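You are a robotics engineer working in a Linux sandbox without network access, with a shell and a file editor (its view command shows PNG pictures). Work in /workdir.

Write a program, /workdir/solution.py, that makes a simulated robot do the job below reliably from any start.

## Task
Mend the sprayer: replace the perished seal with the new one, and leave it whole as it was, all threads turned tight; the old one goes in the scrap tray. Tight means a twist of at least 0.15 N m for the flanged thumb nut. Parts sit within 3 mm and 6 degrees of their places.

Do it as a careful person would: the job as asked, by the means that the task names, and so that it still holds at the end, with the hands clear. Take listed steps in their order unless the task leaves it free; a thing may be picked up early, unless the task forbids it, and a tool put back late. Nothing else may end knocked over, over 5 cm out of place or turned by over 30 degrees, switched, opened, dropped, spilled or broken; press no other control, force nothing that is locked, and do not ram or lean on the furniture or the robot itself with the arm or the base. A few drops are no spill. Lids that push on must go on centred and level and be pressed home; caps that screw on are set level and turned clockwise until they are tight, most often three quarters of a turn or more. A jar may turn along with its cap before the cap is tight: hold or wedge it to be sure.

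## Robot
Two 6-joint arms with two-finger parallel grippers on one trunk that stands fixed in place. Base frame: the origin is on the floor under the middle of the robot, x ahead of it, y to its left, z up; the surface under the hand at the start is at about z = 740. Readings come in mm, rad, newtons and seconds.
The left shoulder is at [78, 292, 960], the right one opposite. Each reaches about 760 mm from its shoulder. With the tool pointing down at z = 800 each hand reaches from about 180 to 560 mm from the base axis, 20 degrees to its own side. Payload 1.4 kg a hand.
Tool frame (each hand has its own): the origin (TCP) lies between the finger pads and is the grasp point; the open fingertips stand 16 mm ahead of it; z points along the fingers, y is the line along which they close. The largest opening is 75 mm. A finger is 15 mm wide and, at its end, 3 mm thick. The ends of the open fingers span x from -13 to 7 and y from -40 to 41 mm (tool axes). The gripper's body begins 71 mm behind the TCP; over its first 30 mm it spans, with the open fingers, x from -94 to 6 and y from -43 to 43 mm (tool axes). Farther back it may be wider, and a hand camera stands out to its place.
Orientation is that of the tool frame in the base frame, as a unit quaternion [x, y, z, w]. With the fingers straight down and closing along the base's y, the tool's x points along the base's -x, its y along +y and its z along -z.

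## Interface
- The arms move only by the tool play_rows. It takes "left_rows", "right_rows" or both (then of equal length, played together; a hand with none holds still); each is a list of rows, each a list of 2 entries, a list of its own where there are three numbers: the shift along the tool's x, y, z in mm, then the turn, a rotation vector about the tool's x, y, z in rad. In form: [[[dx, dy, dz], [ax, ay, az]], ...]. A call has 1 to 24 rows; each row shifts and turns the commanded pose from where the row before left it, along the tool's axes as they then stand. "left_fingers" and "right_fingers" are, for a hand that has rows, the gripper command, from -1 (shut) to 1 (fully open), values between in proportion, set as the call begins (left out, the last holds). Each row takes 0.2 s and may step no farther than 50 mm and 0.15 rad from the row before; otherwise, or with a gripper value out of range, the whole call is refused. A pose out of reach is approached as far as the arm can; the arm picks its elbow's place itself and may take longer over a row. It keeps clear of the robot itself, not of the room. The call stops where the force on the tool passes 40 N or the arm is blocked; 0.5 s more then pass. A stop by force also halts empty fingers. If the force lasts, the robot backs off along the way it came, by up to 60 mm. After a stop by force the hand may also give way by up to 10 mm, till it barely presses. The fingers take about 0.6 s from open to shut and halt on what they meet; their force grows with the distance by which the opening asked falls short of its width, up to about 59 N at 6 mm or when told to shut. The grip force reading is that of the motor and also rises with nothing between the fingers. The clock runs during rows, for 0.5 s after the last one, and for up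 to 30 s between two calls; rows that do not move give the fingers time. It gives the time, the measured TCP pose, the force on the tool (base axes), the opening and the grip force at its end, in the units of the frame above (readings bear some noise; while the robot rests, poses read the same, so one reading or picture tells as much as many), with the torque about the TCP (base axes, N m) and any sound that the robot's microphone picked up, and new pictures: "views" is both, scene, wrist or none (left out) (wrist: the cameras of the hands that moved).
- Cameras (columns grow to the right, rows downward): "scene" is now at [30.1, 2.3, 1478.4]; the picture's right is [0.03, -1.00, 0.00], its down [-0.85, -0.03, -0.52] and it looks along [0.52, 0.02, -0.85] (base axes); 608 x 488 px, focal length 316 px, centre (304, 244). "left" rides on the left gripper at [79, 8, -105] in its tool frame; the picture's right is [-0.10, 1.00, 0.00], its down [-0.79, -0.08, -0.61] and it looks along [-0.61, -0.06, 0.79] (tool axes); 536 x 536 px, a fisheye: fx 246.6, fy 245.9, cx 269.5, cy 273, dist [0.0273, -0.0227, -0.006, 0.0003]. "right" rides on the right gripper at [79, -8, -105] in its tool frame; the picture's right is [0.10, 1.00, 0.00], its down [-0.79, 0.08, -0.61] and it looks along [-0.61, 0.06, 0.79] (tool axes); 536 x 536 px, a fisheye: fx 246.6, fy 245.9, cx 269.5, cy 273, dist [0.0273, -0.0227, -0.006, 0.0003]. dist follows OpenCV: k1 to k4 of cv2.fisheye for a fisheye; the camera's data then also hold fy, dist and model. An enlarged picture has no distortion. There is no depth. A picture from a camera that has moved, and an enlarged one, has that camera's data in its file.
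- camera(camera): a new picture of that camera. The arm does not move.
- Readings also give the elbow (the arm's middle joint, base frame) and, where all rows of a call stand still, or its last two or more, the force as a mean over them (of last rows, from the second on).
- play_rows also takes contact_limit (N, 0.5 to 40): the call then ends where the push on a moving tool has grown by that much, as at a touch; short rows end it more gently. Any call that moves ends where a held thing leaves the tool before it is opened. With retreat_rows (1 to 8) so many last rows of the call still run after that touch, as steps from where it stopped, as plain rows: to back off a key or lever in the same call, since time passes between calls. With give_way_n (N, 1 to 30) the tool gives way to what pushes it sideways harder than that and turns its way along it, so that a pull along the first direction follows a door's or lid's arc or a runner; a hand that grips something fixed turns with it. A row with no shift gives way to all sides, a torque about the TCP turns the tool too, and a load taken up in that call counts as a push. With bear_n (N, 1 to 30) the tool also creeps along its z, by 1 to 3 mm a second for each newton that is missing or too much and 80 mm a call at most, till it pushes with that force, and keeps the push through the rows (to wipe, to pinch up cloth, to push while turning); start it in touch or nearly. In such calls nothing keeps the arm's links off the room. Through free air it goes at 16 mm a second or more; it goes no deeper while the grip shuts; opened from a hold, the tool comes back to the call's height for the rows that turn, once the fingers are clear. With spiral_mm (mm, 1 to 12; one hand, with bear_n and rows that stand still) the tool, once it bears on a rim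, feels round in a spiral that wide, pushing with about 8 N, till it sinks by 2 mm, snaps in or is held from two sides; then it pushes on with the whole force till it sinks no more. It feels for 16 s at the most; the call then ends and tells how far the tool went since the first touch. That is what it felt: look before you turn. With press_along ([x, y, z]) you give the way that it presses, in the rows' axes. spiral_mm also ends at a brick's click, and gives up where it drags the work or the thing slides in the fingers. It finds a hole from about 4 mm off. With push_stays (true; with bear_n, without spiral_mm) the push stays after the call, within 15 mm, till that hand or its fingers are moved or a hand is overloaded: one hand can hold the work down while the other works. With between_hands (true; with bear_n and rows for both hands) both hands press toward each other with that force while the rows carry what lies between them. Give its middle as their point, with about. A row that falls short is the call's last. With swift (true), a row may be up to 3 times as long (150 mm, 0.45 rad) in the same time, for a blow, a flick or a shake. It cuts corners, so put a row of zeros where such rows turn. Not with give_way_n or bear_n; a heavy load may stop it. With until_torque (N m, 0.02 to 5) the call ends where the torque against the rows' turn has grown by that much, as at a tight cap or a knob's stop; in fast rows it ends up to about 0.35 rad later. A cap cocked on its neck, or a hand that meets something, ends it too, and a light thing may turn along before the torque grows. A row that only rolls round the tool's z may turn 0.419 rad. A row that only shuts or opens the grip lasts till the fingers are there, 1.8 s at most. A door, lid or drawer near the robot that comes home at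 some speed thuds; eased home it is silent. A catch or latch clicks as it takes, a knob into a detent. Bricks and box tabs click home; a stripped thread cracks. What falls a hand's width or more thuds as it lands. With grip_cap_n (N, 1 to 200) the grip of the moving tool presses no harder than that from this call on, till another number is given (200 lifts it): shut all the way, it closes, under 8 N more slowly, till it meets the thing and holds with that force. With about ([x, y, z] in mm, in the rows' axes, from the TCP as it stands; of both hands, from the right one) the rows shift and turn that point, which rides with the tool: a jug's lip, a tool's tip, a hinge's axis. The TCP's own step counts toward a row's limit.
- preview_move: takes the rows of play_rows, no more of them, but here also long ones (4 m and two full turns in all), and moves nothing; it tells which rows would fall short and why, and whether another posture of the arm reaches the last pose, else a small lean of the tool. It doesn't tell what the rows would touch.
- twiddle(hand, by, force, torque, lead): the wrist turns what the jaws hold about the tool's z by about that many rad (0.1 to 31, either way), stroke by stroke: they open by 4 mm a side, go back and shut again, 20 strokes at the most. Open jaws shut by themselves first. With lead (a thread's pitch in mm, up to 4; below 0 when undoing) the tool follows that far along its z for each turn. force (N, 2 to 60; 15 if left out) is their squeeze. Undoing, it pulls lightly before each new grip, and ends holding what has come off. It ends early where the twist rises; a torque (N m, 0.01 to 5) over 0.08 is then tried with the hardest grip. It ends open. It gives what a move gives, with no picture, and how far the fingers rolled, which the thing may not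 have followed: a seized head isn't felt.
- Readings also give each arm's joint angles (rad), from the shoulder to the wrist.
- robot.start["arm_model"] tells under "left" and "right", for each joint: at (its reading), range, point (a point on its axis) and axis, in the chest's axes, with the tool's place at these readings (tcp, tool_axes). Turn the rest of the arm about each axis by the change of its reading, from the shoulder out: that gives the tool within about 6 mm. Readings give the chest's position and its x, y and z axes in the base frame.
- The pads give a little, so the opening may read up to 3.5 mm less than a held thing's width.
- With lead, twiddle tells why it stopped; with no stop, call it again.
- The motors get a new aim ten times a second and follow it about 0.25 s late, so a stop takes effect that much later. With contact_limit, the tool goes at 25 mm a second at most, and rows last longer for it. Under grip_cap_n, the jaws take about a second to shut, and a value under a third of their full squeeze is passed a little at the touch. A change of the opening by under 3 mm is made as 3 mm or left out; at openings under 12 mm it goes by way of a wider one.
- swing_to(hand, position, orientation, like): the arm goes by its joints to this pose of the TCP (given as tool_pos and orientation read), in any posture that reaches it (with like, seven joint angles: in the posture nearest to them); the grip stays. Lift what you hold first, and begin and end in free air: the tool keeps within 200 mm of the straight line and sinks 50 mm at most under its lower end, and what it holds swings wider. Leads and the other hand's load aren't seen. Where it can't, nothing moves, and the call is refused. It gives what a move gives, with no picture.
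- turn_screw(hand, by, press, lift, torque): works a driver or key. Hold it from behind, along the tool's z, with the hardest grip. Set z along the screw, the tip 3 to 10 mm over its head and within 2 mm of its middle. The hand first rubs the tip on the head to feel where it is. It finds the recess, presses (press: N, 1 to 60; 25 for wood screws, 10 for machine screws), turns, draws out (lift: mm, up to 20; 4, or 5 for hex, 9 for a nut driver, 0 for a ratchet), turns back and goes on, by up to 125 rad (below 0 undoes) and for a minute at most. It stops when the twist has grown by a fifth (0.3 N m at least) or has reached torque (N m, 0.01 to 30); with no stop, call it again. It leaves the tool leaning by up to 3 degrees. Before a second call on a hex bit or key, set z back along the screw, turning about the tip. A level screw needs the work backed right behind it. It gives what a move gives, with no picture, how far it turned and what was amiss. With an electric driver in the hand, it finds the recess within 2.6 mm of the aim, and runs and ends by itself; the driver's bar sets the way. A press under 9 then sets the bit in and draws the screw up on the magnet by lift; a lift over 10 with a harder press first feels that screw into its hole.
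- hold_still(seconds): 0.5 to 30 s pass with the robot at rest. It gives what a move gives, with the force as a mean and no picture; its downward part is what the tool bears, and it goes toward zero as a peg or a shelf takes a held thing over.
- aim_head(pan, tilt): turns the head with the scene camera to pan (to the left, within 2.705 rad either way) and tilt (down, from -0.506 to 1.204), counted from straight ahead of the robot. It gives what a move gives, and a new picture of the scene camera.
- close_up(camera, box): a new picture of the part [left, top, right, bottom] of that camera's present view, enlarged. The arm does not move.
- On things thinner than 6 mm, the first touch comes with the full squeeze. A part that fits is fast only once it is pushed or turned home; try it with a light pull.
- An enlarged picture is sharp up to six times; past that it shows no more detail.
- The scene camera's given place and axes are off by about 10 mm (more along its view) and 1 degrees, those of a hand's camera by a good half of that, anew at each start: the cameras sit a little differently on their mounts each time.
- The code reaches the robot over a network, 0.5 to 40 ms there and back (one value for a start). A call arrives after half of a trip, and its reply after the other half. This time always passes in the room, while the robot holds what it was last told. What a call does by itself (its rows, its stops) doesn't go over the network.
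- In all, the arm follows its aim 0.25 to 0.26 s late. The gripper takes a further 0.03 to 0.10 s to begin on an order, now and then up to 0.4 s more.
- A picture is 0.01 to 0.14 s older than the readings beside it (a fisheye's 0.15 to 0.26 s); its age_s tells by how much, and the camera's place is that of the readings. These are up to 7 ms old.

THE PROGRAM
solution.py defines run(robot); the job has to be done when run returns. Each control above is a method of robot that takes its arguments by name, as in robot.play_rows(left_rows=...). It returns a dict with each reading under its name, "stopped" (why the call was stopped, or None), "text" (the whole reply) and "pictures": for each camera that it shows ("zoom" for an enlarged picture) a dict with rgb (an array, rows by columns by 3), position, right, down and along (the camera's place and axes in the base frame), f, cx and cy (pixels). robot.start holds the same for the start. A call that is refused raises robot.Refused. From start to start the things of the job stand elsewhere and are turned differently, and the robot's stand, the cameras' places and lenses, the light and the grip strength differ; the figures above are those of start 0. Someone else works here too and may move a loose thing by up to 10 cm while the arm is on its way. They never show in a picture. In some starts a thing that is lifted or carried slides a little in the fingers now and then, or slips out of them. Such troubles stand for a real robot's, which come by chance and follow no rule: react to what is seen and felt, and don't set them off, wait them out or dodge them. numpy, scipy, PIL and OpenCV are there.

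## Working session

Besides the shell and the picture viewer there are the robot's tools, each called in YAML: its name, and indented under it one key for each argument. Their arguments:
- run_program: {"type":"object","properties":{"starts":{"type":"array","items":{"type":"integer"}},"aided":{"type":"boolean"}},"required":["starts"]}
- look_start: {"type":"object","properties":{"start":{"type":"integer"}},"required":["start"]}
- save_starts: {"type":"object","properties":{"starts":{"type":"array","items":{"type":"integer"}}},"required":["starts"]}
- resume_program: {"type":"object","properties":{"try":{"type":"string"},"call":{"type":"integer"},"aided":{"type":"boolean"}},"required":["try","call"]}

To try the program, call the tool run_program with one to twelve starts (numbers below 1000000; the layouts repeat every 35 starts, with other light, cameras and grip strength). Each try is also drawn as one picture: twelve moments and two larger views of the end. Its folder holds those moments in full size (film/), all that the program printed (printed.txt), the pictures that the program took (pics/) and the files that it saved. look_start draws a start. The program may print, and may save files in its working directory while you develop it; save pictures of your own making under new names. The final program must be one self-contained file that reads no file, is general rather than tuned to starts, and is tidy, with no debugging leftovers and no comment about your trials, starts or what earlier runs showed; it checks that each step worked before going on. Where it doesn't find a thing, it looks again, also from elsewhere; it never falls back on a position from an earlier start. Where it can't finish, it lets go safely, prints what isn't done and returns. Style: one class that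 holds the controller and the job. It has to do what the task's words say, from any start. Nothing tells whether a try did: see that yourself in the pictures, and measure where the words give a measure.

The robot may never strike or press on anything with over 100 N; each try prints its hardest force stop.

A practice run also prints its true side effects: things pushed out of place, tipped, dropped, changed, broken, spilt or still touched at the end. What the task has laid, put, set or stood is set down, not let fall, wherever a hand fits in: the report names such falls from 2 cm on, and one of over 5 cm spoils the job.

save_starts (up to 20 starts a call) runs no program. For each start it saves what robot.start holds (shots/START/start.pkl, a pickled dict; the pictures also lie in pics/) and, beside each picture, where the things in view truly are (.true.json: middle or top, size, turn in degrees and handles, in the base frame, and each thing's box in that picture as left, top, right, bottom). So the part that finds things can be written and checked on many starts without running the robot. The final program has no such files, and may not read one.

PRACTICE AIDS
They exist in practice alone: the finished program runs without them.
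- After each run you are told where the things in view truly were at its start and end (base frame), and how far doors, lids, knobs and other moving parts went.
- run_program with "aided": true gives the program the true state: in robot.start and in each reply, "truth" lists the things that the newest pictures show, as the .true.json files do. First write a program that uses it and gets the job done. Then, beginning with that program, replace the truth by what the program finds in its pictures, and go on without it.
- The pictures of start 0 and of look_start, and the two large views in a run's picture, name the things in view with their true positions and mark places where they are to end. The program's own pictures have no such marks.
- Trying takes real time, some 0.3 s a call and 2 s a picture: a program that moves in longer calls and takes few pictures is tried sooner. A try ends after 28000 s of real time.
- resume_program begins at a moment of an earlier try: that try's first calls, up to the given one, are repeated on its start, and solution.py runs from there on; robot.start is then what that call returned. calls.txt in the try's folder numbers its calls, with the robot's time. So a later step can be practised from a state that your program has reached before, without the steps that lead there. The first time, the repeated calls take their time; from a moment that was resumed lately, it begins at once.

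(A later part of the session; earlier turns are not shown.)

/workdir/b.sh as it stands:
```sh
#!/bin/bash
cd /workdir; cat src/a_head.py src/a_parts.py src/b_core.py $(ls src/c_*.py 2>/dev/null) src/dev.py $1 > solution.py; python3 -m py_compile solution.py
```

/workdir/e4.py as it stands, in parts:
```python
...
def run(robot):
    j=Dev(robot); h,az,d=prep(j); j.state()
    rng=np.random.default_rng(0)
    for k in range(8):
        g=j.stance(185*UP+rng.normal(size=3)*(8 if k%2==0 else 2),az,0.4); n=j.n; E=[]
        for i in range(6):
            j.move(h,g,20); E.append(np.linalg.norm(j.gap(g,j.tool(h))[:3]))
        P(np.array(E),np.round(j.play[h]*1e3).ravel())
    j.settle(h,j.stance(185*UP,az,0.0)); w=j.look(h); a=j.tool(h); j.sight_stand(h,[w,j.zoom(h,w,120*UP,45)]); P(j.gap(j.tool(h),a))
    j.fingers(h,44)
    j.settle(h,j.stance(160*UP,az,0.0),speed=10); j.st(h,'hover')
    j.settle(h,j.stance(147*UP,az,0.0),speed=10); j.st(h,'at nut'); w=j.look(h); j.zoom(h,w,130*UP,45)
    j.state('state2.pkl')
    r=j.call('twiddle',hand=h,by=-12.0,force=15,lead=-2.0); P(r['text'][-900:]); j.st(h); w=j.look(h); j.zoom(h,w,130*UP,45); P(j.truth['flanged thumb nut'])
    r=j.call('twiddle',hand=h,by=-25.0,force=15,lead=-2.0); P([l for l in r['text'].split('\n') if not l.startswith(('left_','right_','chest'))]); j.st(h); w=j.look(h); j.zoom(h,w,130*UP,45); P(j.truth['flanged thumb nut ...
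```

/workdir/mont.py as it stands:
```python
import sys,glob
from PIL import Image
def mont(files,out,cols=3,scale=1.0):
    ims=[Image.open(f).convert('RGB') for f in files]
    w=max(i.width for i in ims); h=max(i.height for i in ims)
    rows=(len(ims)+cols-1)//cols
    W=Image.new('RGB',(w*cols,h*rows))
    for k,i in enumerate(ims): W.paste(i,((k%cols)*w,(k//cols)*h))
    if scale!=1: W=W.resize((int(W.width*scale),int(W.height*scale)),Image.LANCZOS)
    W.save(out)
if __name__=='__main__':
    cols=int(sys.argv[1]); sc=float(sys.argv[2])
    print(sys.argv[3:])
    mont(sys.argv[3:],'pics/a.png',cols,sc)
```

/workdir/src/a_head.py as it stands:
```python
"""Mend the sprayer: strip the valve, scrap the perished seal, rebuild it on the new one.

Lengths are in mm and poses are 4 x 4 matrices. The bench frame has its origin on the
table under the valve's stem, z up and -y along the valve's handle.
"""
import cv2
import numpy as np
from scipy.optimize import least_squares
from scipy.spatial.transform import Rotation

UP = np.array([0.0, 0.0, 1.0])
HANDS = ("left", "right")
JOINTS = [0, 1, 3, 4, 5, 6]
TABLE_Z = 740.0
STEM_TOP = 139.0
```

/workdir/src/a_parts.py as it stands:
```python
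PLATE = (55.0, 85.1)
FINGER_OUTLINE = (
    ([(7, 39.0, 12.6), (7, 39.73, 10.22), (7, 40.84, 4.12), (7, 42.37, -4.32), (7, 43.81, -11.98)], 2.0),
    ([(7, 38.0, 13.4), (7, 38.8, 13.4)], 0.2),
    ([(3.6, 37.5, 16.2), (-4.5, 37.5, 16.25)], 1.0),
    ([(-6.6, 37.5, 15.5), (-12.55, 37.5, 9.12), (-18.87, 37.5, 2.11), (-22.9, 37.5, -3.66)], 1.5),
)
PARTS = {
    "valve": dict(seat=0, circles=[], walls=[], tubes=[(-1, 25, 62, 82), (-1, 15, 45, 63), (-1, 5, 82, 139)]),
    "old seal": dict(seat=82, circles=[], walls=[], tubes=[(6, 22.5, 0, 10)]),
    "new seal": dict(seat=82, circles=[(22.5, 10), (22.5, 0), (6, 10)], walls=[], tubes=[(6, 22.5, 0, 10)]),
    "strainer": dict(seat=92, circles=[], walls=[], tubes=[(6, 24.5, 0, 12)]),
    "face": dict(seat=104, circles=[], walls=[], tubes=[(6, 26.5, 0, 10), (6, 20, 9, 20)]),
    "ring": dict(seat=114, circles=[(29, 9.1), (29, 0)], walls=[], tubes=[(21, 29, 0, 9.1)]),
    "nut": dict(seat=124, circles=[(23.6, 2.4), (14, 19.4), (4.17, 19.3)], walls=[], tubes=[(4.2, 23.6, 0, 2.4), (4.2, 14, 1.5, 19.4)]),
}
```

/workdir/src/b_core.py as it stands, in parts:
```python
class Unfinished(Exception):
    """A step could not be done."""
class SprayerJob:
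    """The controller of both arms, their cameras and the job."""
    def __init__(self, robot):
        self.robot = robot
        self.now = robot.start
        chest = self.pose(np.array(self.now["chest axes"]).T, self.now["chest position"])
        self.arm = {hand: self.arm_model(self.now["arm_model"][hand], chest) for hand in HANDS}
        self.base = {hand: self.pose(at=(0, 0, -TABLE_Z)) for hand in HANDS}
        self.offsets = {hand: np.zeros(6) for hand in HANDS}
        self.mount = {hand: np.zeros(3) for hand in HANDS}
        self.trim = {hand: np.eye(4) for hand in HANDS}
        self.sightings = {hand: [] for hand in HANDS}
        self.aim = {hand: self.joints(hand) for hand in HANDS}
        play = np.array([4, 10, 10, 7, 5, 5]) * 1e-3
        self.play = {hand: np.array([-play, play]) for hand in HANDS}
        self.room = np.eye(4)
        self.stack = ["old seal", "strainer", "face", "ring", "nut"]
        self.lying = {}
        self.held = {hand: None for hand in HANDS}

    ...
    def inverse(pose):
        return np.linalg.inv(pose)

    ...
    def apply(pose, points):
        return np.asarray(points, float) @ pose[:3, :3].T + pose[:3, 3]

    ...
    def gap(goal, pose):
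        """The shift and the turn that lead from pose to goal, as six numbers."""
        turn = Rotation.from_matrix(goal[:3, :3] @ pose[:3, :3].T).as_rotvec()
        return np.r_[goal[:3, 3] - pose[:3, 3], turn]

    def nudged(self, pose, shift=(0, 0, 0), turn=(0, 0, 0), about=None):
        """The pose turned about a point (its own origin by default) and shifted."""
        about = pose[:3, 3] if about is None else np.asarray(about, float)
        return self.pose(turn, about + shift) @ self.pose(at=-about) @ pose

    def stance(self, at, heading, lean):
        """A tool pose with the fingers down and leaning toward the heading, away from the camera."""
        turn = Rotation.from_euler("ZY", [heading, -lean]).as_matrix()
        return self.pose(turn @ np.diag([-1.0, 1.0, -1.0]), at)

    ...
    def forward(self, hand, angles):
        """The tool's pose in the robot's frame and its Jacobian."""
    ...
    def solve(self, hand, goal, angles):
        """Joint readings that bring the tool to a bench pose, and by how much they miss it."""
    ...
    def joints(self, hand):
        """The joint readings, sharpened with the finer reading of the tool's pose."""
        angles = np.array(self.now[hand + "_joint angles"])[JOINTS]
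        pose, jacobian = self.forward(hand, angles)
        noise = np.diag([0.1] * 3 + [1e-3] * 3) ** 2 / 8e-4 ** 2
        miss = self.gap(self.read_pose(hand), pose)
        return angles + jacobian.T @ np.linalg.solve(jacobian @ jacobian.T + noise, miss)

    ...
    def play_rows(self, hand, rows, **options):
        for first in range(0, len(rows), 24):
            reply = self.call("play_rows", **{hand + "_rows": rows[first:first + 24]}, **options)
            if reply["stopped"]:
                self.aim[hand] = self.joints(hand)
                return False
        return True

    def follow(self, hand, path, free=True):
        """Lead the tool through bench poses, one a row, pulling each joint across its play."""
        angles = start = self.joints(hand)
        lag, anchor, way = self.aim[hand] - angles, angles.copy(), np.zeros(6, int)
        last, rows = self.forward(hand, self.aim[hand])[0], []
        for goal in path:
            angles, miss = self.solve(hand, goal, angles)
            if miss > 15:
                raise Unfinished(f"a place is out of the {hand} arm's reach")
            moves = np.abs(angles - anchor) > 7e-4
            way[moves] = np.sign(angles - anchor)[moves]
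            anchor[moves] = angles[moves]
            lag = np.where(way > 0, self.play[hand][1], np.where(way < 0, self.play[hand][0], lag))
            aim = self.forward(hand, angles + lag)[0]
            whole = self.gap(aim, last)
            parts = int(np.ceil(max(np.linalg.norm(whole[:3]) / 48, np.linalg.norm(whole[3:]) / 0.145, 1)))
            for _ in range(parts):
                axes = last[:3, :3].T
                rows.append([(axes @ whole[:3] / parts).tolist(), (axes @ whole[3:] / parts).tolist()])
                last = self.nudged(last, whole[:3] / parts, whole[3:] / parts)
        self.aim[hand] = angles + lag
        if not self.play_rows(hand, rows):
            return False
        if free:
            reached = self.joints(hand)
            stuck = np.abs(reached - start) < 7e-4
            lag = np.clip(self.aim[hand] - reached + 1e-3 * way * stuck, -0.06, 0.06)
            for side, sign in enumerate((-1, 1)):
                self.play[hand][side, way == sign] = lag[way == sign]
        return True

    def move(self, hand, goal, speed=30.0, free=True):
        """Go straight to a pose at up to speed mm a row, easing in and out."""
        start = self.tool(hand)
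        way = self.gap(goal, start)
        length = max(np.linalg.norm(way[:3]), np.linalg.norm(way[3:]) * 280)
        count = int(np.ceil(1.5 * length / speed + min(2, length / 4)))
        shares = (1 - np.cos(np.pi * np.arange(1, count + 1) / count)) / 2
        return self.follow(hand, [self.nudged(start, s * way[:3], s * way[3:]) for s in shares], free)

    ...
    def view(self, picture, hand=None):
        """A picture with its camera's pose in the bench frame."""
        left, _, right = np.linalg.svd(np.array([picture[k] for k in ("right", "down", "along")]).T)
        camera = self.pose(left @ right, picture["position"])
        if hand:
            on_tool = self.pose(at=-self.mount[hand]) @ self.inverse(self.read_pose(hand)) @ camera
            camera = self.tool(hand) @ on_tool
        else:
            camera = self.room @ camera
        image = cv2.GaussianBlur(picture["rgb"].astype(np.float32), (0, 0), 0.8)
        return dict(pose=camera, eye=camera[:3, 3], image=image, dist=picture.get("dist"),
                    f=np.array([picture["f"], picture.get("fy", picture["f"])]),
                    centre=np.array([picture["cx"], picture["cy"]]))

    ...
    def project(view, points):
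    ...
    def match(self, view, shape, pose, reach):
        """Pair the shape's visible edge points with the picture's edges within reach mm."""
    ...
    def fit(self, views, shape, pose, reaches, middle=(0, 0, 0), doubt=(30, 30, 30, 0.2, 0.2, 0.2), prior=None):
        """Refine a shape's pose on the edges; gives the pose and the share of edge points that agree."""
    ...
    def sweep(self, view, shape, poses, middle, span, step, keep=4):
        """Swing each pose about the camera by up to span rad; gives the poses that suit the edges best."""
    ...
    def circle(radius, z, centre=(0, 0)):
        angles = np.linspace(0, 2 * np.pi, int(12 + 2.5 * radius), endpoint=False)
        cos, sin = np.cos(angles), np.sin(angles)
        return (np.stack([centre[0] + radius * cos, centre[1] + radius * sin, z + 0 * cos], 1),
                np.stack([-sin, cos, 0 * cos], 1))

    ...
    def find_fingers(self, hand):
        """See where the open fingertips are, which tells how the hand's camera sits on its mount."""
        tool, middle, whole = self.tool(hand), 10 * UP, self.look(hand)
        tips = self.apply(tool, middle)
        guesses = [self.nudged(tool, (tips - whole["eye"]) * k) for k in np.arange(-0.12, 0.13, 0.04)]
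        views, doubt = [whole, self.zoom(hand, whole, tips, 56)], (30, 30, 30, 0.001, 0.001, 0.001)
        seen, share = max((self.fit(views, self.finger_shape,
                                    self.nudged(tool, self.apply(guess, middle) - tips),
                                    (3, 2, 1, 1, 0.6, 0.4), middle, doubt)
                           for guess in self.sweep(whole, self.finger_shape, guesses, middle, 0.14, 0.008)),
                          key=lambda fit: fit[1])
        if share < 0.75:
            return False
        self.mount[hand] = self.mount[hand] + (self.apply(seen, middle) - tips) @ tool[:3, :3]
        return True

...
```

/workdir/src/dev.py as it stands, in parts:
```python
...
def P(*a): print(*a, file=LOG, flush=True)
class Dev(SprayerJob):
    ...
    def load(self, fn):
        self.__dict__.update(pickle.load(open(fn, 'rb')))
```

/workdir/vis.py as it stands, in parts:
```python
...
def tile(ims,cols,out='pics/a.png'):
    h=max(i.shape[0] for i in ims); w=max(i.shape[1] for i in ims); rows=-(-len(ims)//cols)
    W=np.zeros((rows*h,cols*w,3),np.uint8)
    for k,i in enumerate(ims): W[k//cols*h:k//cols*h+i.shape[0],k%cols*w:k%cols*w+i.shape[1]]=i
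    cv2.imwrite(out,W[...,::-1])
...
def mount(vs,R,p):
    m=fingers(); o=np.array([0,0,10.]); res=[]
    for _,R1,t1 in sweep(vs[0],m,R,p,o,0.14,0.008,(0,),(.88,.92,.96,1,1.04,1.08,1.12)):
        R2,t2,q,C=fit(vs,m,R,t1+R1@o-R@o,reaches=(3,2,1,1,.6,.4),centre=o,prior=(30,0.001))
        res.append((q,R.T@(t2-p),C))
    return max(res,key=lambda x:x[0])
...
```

View /workdir/pics/a.png

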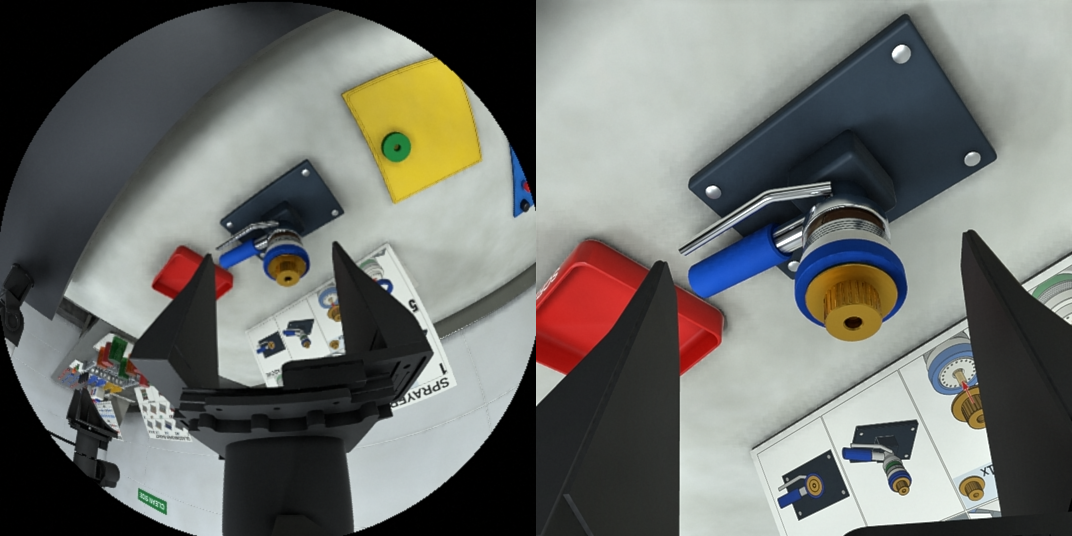

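```bash
cd /workdir; cat > off.py <<'E'
import glob,pickle,json,numpy as np,cv2,sys
from PIL import Image
src=''.join(open('/workdir/'+f).read() for f in ['src/a_head.py','src/a_parts.py','src/b_core.py']+sorted(glob.glob('src/c_*.py',root_dir='/workdir'))+['src/dev.py'])
_n=__name__; __name__='offline'; exec(compile(src,'sol','exec')); __name__=_n
from vis import tile
class Fake:
    def __init__(s,n): s.start=pickle.load(open(f'/workdir/shots/{n}/start.pkl','rb'))
def job(n=0): return SprayerJob(Fake(n))
def kept(fn):
    d=pickle.load(open(fn,'rb'))
    for k,v in d.items():
        for x in (v if isinstance(v,list) else [v]):
            if isinstance(x,dict) and 'image' in x: x['image']=x['image'].astype(np.float32)
    return d
def draw(j,v,items,k=1,reach=0.8,crop=None):
    im=cv2.resize(np.clip(v['image'],0,255).astype(np.uint8),None,fx=k,fy=k,interpolation=cv2.INTER_CUBIC)
    for shape,pose in items:
        m=j.match(v,shape,pose,reach)
        if m is None: continue
        for uv,o,tr,sp in zip(j.project(v,m[0]),m[2],m[3],m[4]):
            cv2.circle(im,(int(uv[0]*k),int(uv[1]*k)),1,(0,255,0) if abs(o)<2*sp and tr>.2 else (255,0,255),-1)
    return im if crop is None else im[crop[1]*k:crop[3]*k,crop[0]*k:crop[2]*k]
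E
cat > t.py <<'E'
from off import *
out=[];ims=[]
for n in range(35):
    j=job(n)
    for hand in HANDS:
        whole=j.view(j.now['pictures'][hand],hand); self=j
        tool,middle=j.tool(hand),10*UP; tips=j.apply(tool,middle)
        guesses=[self.nudged(tool,(tips-whole["eye"])*k) for k in np.arange(-0.12,0.13,0.04)]
        r=[self.fit([whole],self.finger_shape,self.nudged(tool,self.apply(g,middle)-tips),(3,2,1,1,.6,.4),middle,(30,30,30,.001,.001,.001)) for g in self.sweep(whole,self.finger_shape,guesses,middle,.14,.008)]
        seen,share=max(r,key=lambda x:x[1]); out.append((share,n,hand,(self.apply(seen,middle)-tips)@tool[:3,:3],draw(j,whole,[(j.finger_shape,seen)],3,crop=(170,200,370,330))))
out.sort(key=lambda x:x[0])
for o in out[:8]+[o for o in out if o[1]==14]: print(o[:4])
tile([o[4] for o in out[:5]+[o for o in out if o[1]==14][:1]],3)
E
python3 t.py
```

```text
(0.7567567567567568, 26, 'right', array([ 5.95, -0.37,  3.49]))
(0.7702702702702703, 20, 'left', array([-3.32,  2.57, -5.49]))
(0.8243243243243243, 5, 'right', array([ 11.5 ,  -8.19, -14.21]))
(0.8378378378378378, 24, 'left', array([-3.72, -5.2 , -7.23]))
(0.8378378378378378, 33, 'left', array([-0.57, -0.73, -5.19]))
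(0.8513513513513513, 18, 'right', array([0.81, 0.76, 5.47]))
(0.8513513513513513, 26, 'left', array([-1.13, -3.11,  2.05]))
(0.8648648648648649, 6, 'right', array([-6.41,  5.06,  5.02]))
(0.8648648648648649, 14, 'left', array([-3.85,  2.15,  3.63]))
(1.0, 14, 'right', array([-1.9 , -1.12,  2.09]))
```

View /workdir/pics/a.png

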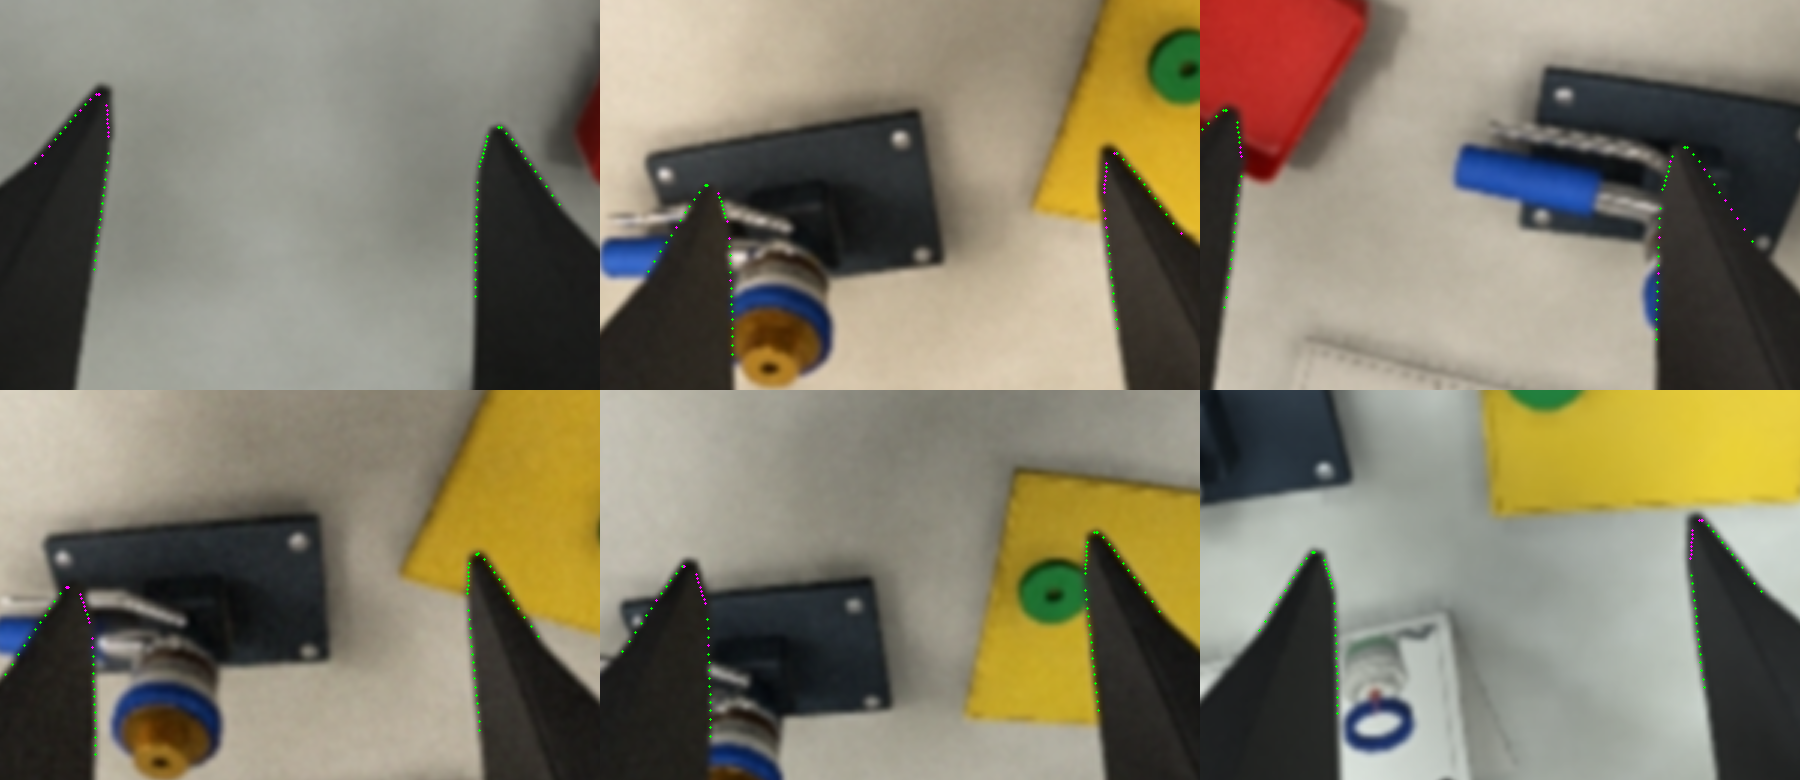

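```bash
cd /workdir; python3 - <<'E'
s=open('src/b_core.py').read()
s=s.replace('self.mount = {hand: np.zeros(3) for hand in HANDS}','self.mount = {hand: np.eye(4) for hand in HANDS}')
s=s.replace('on_tool = self.pose(at=-self.mount[hand]) @','on_tool = self.mount[hand] @')
s=s.replace('(30, 30, 30, 0.001, 0.001, 0.001)','(30, 30, 30, 0.006, 0.006, 0.006)')
s=s.replace('self.mount[hand] = self.mount[hand] + (self.apply(seen, middle) - tips) @ tool[:3, :3]','self.mount[hand] = self.inverse(seen) @ tool @ self.mount[hand]')
open('src/b_core.py','w').write(s)
E
sed -i 's/.001,.001,.001/.006,.006,.006/; s/(self.apply(seen,middle)-tips)@tool\[:3,:3\]/j.gap(seen,tool)*[1,1,1,57,57,57]/' t.py; python3 t.py
cat > e5.py <<'E'
def run(robot):
    j=Dev(robot); h='left'; D=[]
    j.move(h,j.stance((430,100,220),-0.5,0.4)); j.move(h,j.stance((430,100,200),-0.5,0.4))
    def to(q,rows=1):
        a=j.forward(h,j.aim[h])[0]; g=j.gap(j.forward(h,q)[0],a); R=a[:3,:3].T
        j.play_rows(h,[[(R@g[:3]).tolist(),(R@g[3:]).tolist()]]+[[[0,0,0],[0,0,0]]]*(rows-1)); j.aim[h]=q.copy()
        D.append((q.copy(),j.joints(h),np.array(j.now[h+'_joint angles'])[JOINTS],j.now[h+'_tool_pos']))
    for k in (0,1,2,3):
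        for s in [.002]*(8 if k==0 else 16)+[0]*3+[-.002]*(12 if k==0 else 22)+[0]*3:
            q=j.aim[h].copy(); q[k]+=s; to(q)
    pickle.dump(D,open('D.pkl','wb'))
E
./b.sh e5.py
```

```text
(0.7972972972972973, 5, 'right', array([-11.8 ,  -8.27,  13.9 ,  -0.06,   0.  ,  -0.01]))
(0.7972972972972973, 20, 'left', array([ 3.43,  2.52,  5.15, -0.16, -0.01,  0.09]))
(0.8243243243243243, 24, 'left', array([ 3.69, -5.22,  7.13,  0.08,  0.  , -0.09]))
(0.8378378378378378, 26, 'left', array([ 1.16, -3.13, -2.  ,  0.03,  0.01,  0.04]))
(0.8513513513513513, 26, 'right', array([-6.31, -0.51, -3.28,  0.19, -0.  , -0.11]))
(0.8648648648648649, 18, 'right', array([-0.81,  0.79, -5.71, -0.1 , -0.03,  0.12]))
(0.8783783783783784, 14, 'left', array([ 3.86,  2.12, -4.  , -0.2 , -0.02,  0.1 ]))
(0.8783783783783784, 19, 'left', array([-1.27, -0.25,  5.88,  0.01,  0.01,  0.05]))
(0.8783783783783784, 14, 'left', array([ 3.86,  2.12, -4.  , -0.2 , -0.02,  0.1 ]))
(1.0, 14, 'right', array([ 1.99, -1.06, -2.48,  0.25, -0.01, -0.2 ]))
```

run_program:
  starts: [6]
  aided: true

```text
start 6: the program ran to its end; ended at 116 s after 160 calls; force stops 0; side effects: none; picture: runs/009_start6/film.png
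truly, at the start (base frame, mm): new seal middle [479.0, 280.0, 753.0], turned 99.0 degrees; gauze strainer middle [465.0, 61.0, 838.0], turned -90.0 degrees; spray face middle [465.0, 61.0, 854.0], turned -90.0 degrees; bumper ring middle [465.0, 61.0, 859.0], turned -90.0 degrees; flanged thumb nut middle [465.0, 61.0, 874.0], turned -90.0 degrees; perished seal middle [465.0, 61.0, 827.0], turned -90.0 degrees; scrap tray top [452.0, -236.0, 744.0], turned 80.0 degrees; spray valve stand middle [465.0, 40.0, 809.0], turned -90.0 degrees; scrap tray middle [452.0, -236.0, 755.0], turned -100.0 degrees; yellow spares board middle [444.0, 313.0, 744.0], turned -98.0 degrees
truly, at the end (base frame, mm): new seal middle [479.0, 280.0, 753.0], turned 99.0 degrees; gauze strainer middle [465.0, 61.0, 838.0], turned -90.0 degrees; spray face middle [465.0, 61.0, 854.0], turned -90.0 degrees; bumper ring middle [465.0, 61.0, 859.0], turned -90.0 degrees; flanged thumb nut middle [465.0, 61.0, 874.0], turned -90.0 degrees; perished seal middle [465.0, 61.0, 827.0], turned -90.0 degrees; scrap tray top [452.0, -236.0, 744.0], turned 80.0 degrees; spray valve stand middle [465.0, 40.0, 809.0], turned -90.0 degrees; yellow spares board middle [444.0, 313.0, 744.0], turned -98.0 degrees; leaflet middle [761.0, 20.0, 873.0], turned -103.0 degrees; scrap tray middle [452.0, -236.0, 755.0], turned -100.0 degrees
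```

```bash
cd /workdir; d=$(ls -d runs/* | tail -1); cat > t.py <<E
from vis import *
D=pickle.load(open('$d/D.pkl','rb'))
C=np.array([d[0] for d in D]);Q=np.array([d[1] for d in D]);Rw=np.array([d[2] for d in D]);Pp=np.array([d[3] for d in D])
n=len(C); im=np.full((7*150,n*10,3),255,np.uint8)
for j in range(6):
    for X,col in ((C,(255,0,0)),(Rw,(0,200,0)),(Q,(0,0,255))):
        y=(X[:,j]-Q[:,j].mean()); sc=2500
        cv2.polylines(im,[np.stack([np.arange(n)*10,j*150+75-y*sc],1).astype(np.int32)],False,col,1)
for k,col in enumerate(((255,0,0),(0,200,0),(0,0,255))):
    cv2.polylines(im,[np.stack([np.arange(n)*10,975-(Pp[:,k]-Pp[:,k].mean())*12],1).astype(np.int32)],False,col,1)
tile([im],1)
print(Pp[26:70].T)
E
python3 t.py
```

```text
[[431.1 430.6 430.8 431.1 431.7 432.3 431.8 431.8 431.7 431.7 430.6 430.6 430.5 430.7 429.3 429.2 429.2 429.2 429.2 429.4 429.4 429.7 429.6 431.2 430.9 430.8 430.
  430.2 430.2 430.3 430.3 430.4 430.2 430.2 430.4 430.6 430.7 430.6 430.6 430.5 430.4 430.4 430.4 430.4]
 [102.9 103.4 103.5 103.3 103.8 103.8 103.5 103.5 103.3 103.3 103.5 103.6 103.1 104.  104.7 104.2 104.1 104.1 104.1 104.5 104.4 104.  103.9 103.6 103.7 103.6 103.3
  103.6 103.7 103.4 103.4 103.7 103.9 104.2 104.  104.4 104.1 104.2 104.2 104.2 104.  104.  104.  104. ]
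 [938.  937.5 937.4 937.4 936.7 935.8 934.  934.  933.2 933.2 931.4 931.4 930.9 930.  925.5 925.6 925.6 925.6 925.6 925.7 925.7 926.4 926.4 926.  925.9 926.  925.9
  926.1 926.1 928.5 928.4 928.7 928.7 928.3 930.6 930.7 931.8 931.7 933.8 935.  934.9 934.9 934.9 934.9]]
```

View /workdir/pics/a.png

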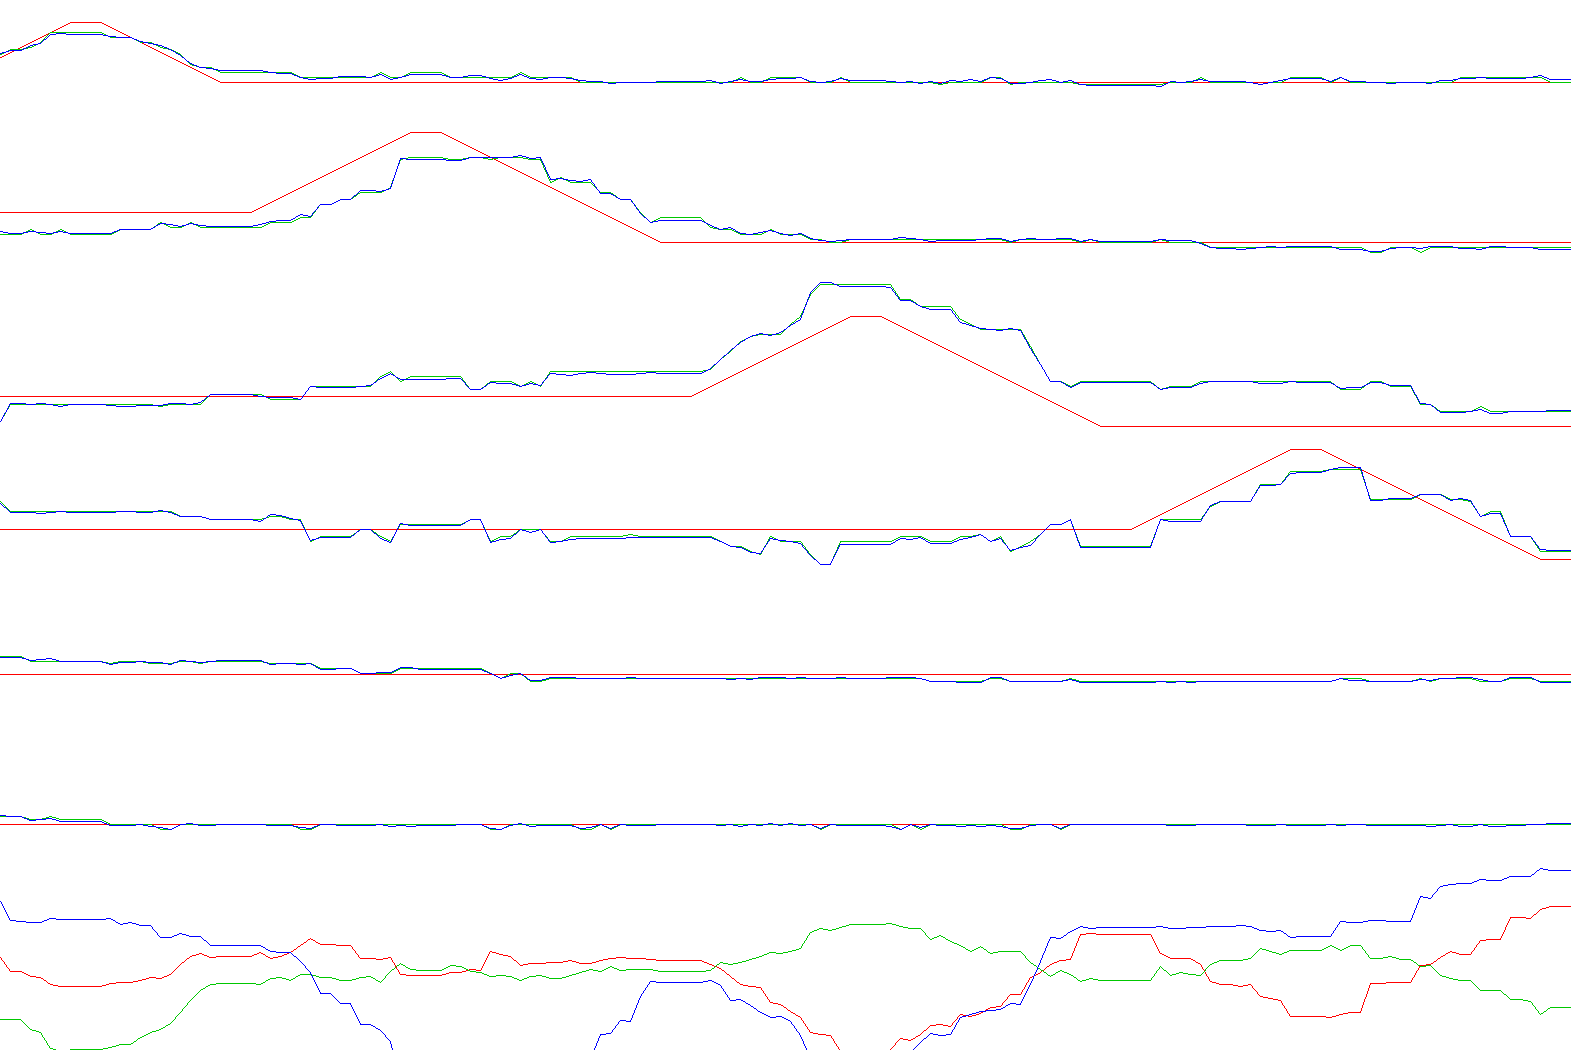

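```bash
cd /workdir; python3 - <<'E'
s=open('src/b_core.py').read()
a=s.index('    def follow(self'); b=s.index('    def move(self')
s=s[:a]+'''    def follow(self, hand, path, free=True):
        """Lead the tool through bench poses, one a row, pulling each joint across its play."""
        angles = anchor = self.joints(hand)
        play, last, rows = self.play[hand], self.forward(hand, self.aim[hand])[0], []
        for goal in path:
            angles, miss = self.solve(hand, goal, angles)
            if miss > 15:
                raise Unfinished(f"a place is out of the {hand} arm's reach")
            anchor = np.clip(anchor, angles - 0.004, angles + 0.004)
            way = (angles - anchor) / 0.004
            shares = np.array([1 - way, 1 + way]) / 2
            self.aim[hand] = angles + (shares * play).sum(0)
            whole = self.gap(self.forward(hand, self.aim[hand])[0], last)
            parts = int(np.ceil(max(np.linalg.norm(whole[:3]) / 48, np.linalg.norm(whole[3:]) / 0.145, 1)))
            for _ in range(parts):
                axes = last[:3, :3].T
                rows.append([(axes @ whole[:3] / parts).tolist(), (axes @ whole[3:] / parts).tolist()])
                last = self.nudged(last, whole[:3] / parts, whole[3:] / parts)
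        if not self.play_rows(hand, rows):
            return False
        if free:
            play += 0.4 * shares * np.clip(angles - self.joints(hand), -0.02, 0.02)
            np.clip(play, -0.05, 0.05, out=play)
        return True

'''+s[b:]
s=s.replace('(30, 30, 30, 0.006, 0.006, 0.006)','(30, 30, 30, 0.02, 0.02, 0.02)')
open('src/b_core.py','w').write(s)
E
cat > t.py <<'E'
from off import *
out=[]
for n in range(35):
    j=job(n)
    for hand in HANDS:
        whole=j.view(j.now['pictures'][hand],hand); self=j
        tool,middle=j.tool(hand),10*UP; tips=j.apply(tool,middle)
        guesses=[self.nudged(tool,(tips-whole["eye"])*k) for k in np.arange(-0.12,0.13,0.04)]
        r=[self.fit([whole],self.finger_shape,self.nudged(tool,self.apply(g,middle)-tips),(3,2,1,1,.6,.4),middle,(30,30,30,.02,.02,.02)) for g in self.sweep(whole,self.finger_shape,guesses,middle,.14,.008)]
        seen,share=max(r,key=lambda x:x[1]); out.append(np.r_[share,j.gap(j.inverse(tool)@seen,np.eye(4))*[1,1,1,57,57,57]])
out=np.array(out); print(np.sort(out[:,0])[:8],out.mean(0),out.std(0))
E
python3 t.py
python3 - <<'E'
s=open('/workdir/e4.py').read()
s=s.replace("E.append(np.linalg.norm(j.gap(g,j.tool(h))[:3]))","e=j.gap(g,j.tool(h)); E.append((np.linalg.norm(e[:2]),e[2]))").replace("P(np.array(E),","P(np.round(np.array(E).T,1).tolist(),").replace("range(8)","range(6)")
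s=s.replace("P(r['text'][-900:])","P([l for l in r['text'].split('\\n') if not l.startswith(('left_','right_','chest'))])")
open('/workdir/e4.py','w').write(s)
E
./b.sh e4.py
```

```text
[0.82 0.85 0.86 0.86 0.86 0.88 0.88 0.88] [ 0.96  0.29  0.25 -0.69  0.03  0.04 -0.03] [0.04 4.96 3.36 5.15 0.35 0.13 0.37]
```

run_program:
  starts: [14]
  aided: true

```text
start 14: the program ran to its end; ended at 225 s after 83 calls; force stops 0; side effects: none; picture: runs/010_start14/film.png
truly, at the start (base frame, mm): new seal middle [362.0, 316.0, 753.0], turned -51.0 degrees; gauze strainer middle [365.0, 111.0, 838.0], turned -90.0 degrees; spray face middle [365.0, 111.0, 854.0], turned -90.0 degrees; bumper ring middle [365.0, 111.0, 859.0], turned -90.0 degrees; flanged thumb nut middle [365.0, 111.0, 874.0], turned -90.0 degrees; perished seal middle [365.0, 111.0, 827.0], turned -90.0 degrees; scrap tray top [370.0, -119.0, 744.0], turned 98.0 degrees; scrap tray middle [370.0, -119.0, 755.0], turned -82.0 degrees; yellow spares board middle [364.0, 380.0, 744.0], turned -93.0 degrees; green water glass middle [402.0, -584.0, 784.0], turned 90.0 degrees; red coffee beaker middle [500.0, -584.0, 782.0], turned 90.0 degrees; spray valve stand middle [365.0, 90.0, 809.0], turned -90.0 degrees; amber water glass middle [598.0, -584.0, 781.0], turned 90.0 degrees; red coffee beaker middle [402.0, -664.0, 782.0], turned 90.0 degrees; white drip tray middle [500.0, -664.0, 746.0], turned -90.0 degrees; wash jet middle [452.0, 600.0, 763.0], turned 90.0 degrees
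truly, at the end (base frame, mm): new seal middle [362.0, 316.0, 753.0], turned -51.0 degrees; gauze strainer middle [365.0, 111.0, 838.0], turned -90.0 degrees; spray face middle [365.0, 111.0, 854.0], turned -90.0 degrees; bumper ring middle [365.0, 111.0, 859.0], turned -90.0 degrees; flanged thumb nut middle [365.0, 111.0, 878.0], turned -64.0 degrees; perished seal middle [365.0, 111.0, 827.0], turned -90.0 degrees; scrap tray top [370.0, -119.0, 744.0], turned 98.0 degrees; spray valve stand middle [365.0, 90.0, 809.0], turned -90.0 degrees; scrap tray middle [370.0, -119.0, 755.0], turned -82.0 degrees; green water glass middle [402.0, -584.0, 784.0], turned 90.0 degrees; leaflet middle [659.0, 42.0, 873.0], turned -81.0 degrees; yellow spares board middle [364.0, 380.0, 744.0], turned -93.0 degrees; red coffee beaker middle [500.0, -584.0, 782.0], turned 90.0 degrees; red coffee beaker middle [402.0, -664.0, 782.0], turned 90.0 degrees; amber water glass middle [598.0, -584.0, 781.0], turned 90.0 degrees; white drip tray middle [500.0, -664.0, 746.0], turned -90.0 degrees
```

```bash
cd /workdir; d=$(ls -d runs/* | tail -1); cat $d/dbg.txt; python3 mont.py 3 0.8 $(ls $d/pics/*zoom.png | tail -3)
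```

```text
stand True [361.19 113.44 740.  ] [1.   0.02]
fingers True [[ 1.   -0.01 -0.    4.19]
 [ 0.01  1.    0.02 -2.3 ]
 [ 0.   -0.02  1.   -5.99]
 [ 0.    0.    0.    1.  ]]
sight True [-10.97  -3.93   3.59  -1.98  -1.93   0.01] [ 0.32 -0.77  0.14 -2.08 -0.56  0.28]
sight True [ 0.96  0.29 -0.55 -0.11  0.16 -0.06] [ 0.21 -0.52 -0.11 -2.04 -0.83  0.04]
sight True [ 2.12  1.52  0.15 -0.03 -0.22  0.14] [-0.15 -0.24 -0.48 -1.99 -1.04 -0.94]
sight True [-1.06  0.77  0.37  0.1   0.12 -0.07] [-0.33 -0.38 -0.3  -1.87 -1.25 -1.51]
state state.pkl at call 19
[[0.2, 0.3, 0.3, 0.3, 0.3, 0.3], [-0.9, -0.8, -0.8, -0.6, -0.6, -0.6]] [-5. -9. -5. -7. -7. -5.  2.  5. 11.  4.  6.  2.]
[[0.8, 1.2, 0.5, 0.7, 0.5, 0.4], [0.8, -1.0, -0.9, -0.9, -0.8, -0.9]] [-3. -9. -3. -6. -6. -5.  2.  7. 11.  3.  4.  3.]
[[1.2, 0.5, 0.4, 0.7, 0.4, 0.3], [-0.1, -0.4, -0.2, -0.2, -0.3, -0.2]] [-6. -9. -2. -7. -8. -7.  1.  6. 13.  3.  2.  3.]
[[0.8, 0.6, 0.4, 0.5, 0.5, 0.4], [2.7, 1.0, 1.1, -0.1, 0.3, 0.1]] [ -5. -16.  -2.  -7.  -7.  -6.   1.   6.  14.   3.   5.   4.]
[[1.5, 0.4, 0.2, 0.1, 0.1, 0.1], [0.4, 0.2, 0.4, 0.3, 0.3, 0.3]] [ -6. -16.  -3.  -7.  -8.  -5.   1.   5.  13.   4.   3.   5.]
[[1.8, 1.3, 0.9, 0.6, 0.0, 0.1], [1.5, 1.1, -0.5, -0.3, -0.3, -0.4]] [ -6. -15.  -9.  -7.  -8.  -6.   1.   8.  13.   7.   4.   5.]
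[ 1.36 -2.54 -1.71  0.   -0.   -0.  ]
[68 t63.4] hover l [ -0.1    0.25 160.5 ] lag [-2.  6. -2. -2.  0. -3.] F [0.1, -0.8, -0.8] T [0.03, 0.01, -0.01] w 44.0 0.2
[75 t69.6] at nut l [  0.36  -0.3  147.25] lag [-2. -4. -8.  4.  1. -5.] F [-0.5, 1.4, -0.4] T [-0.05, -0.04, 0.01] w 44.0 0.1
state state2.pkl at call 77
['time_s: 146.8', 'head pan, tilt: [0.155, 1.115]', 'fingers rolled: -11.188', 'strokes: 7']
[78 t146.8]  l [ -1.81   1.5  145.34] lag [  118.   202.  -324.   106.    -6. -1797.] F [-0.1, 0.4, -0.6] T [-0.01, -0.05, -0.01] w 64.2 0.1
{'name': 'flanged thumb nut', 'centre': [365.0, 111.0, 877.0], 'size': [47.0, 47.0, 20.0], 'yaw': 170.0, 'tilt': 0, 'foot_top_z': [867.0, 887.0]}
['time_s: 225.3', 'head pan, tilt: [0.155, 1.115]', 'fingers rolled: -9.25', 'strokes: 4']
[81 t225.3]  l [ -1.26   1.32 149.47] lag [  121.   156.  -243.    61.    -5. -1548.] F [-0.2, -0.2, 0.7] T [0.05, 0.01, 0.01] w 75.0 0.0
{'name': 'flanged thumb nut', 'centre': [365.0, 111.0, 878.0], 'size': [47.0, 47.0, 20.0], 'yaw': -64.0, 'tilt': 0, 'foot_top_z': [868.0, 888.0]}
['runs/010_start14/pics/089_zoom.png', 'runs/010_start14/pics/093_zoom.png', 'runs/010_start14/pics/097_zoom.png']
```

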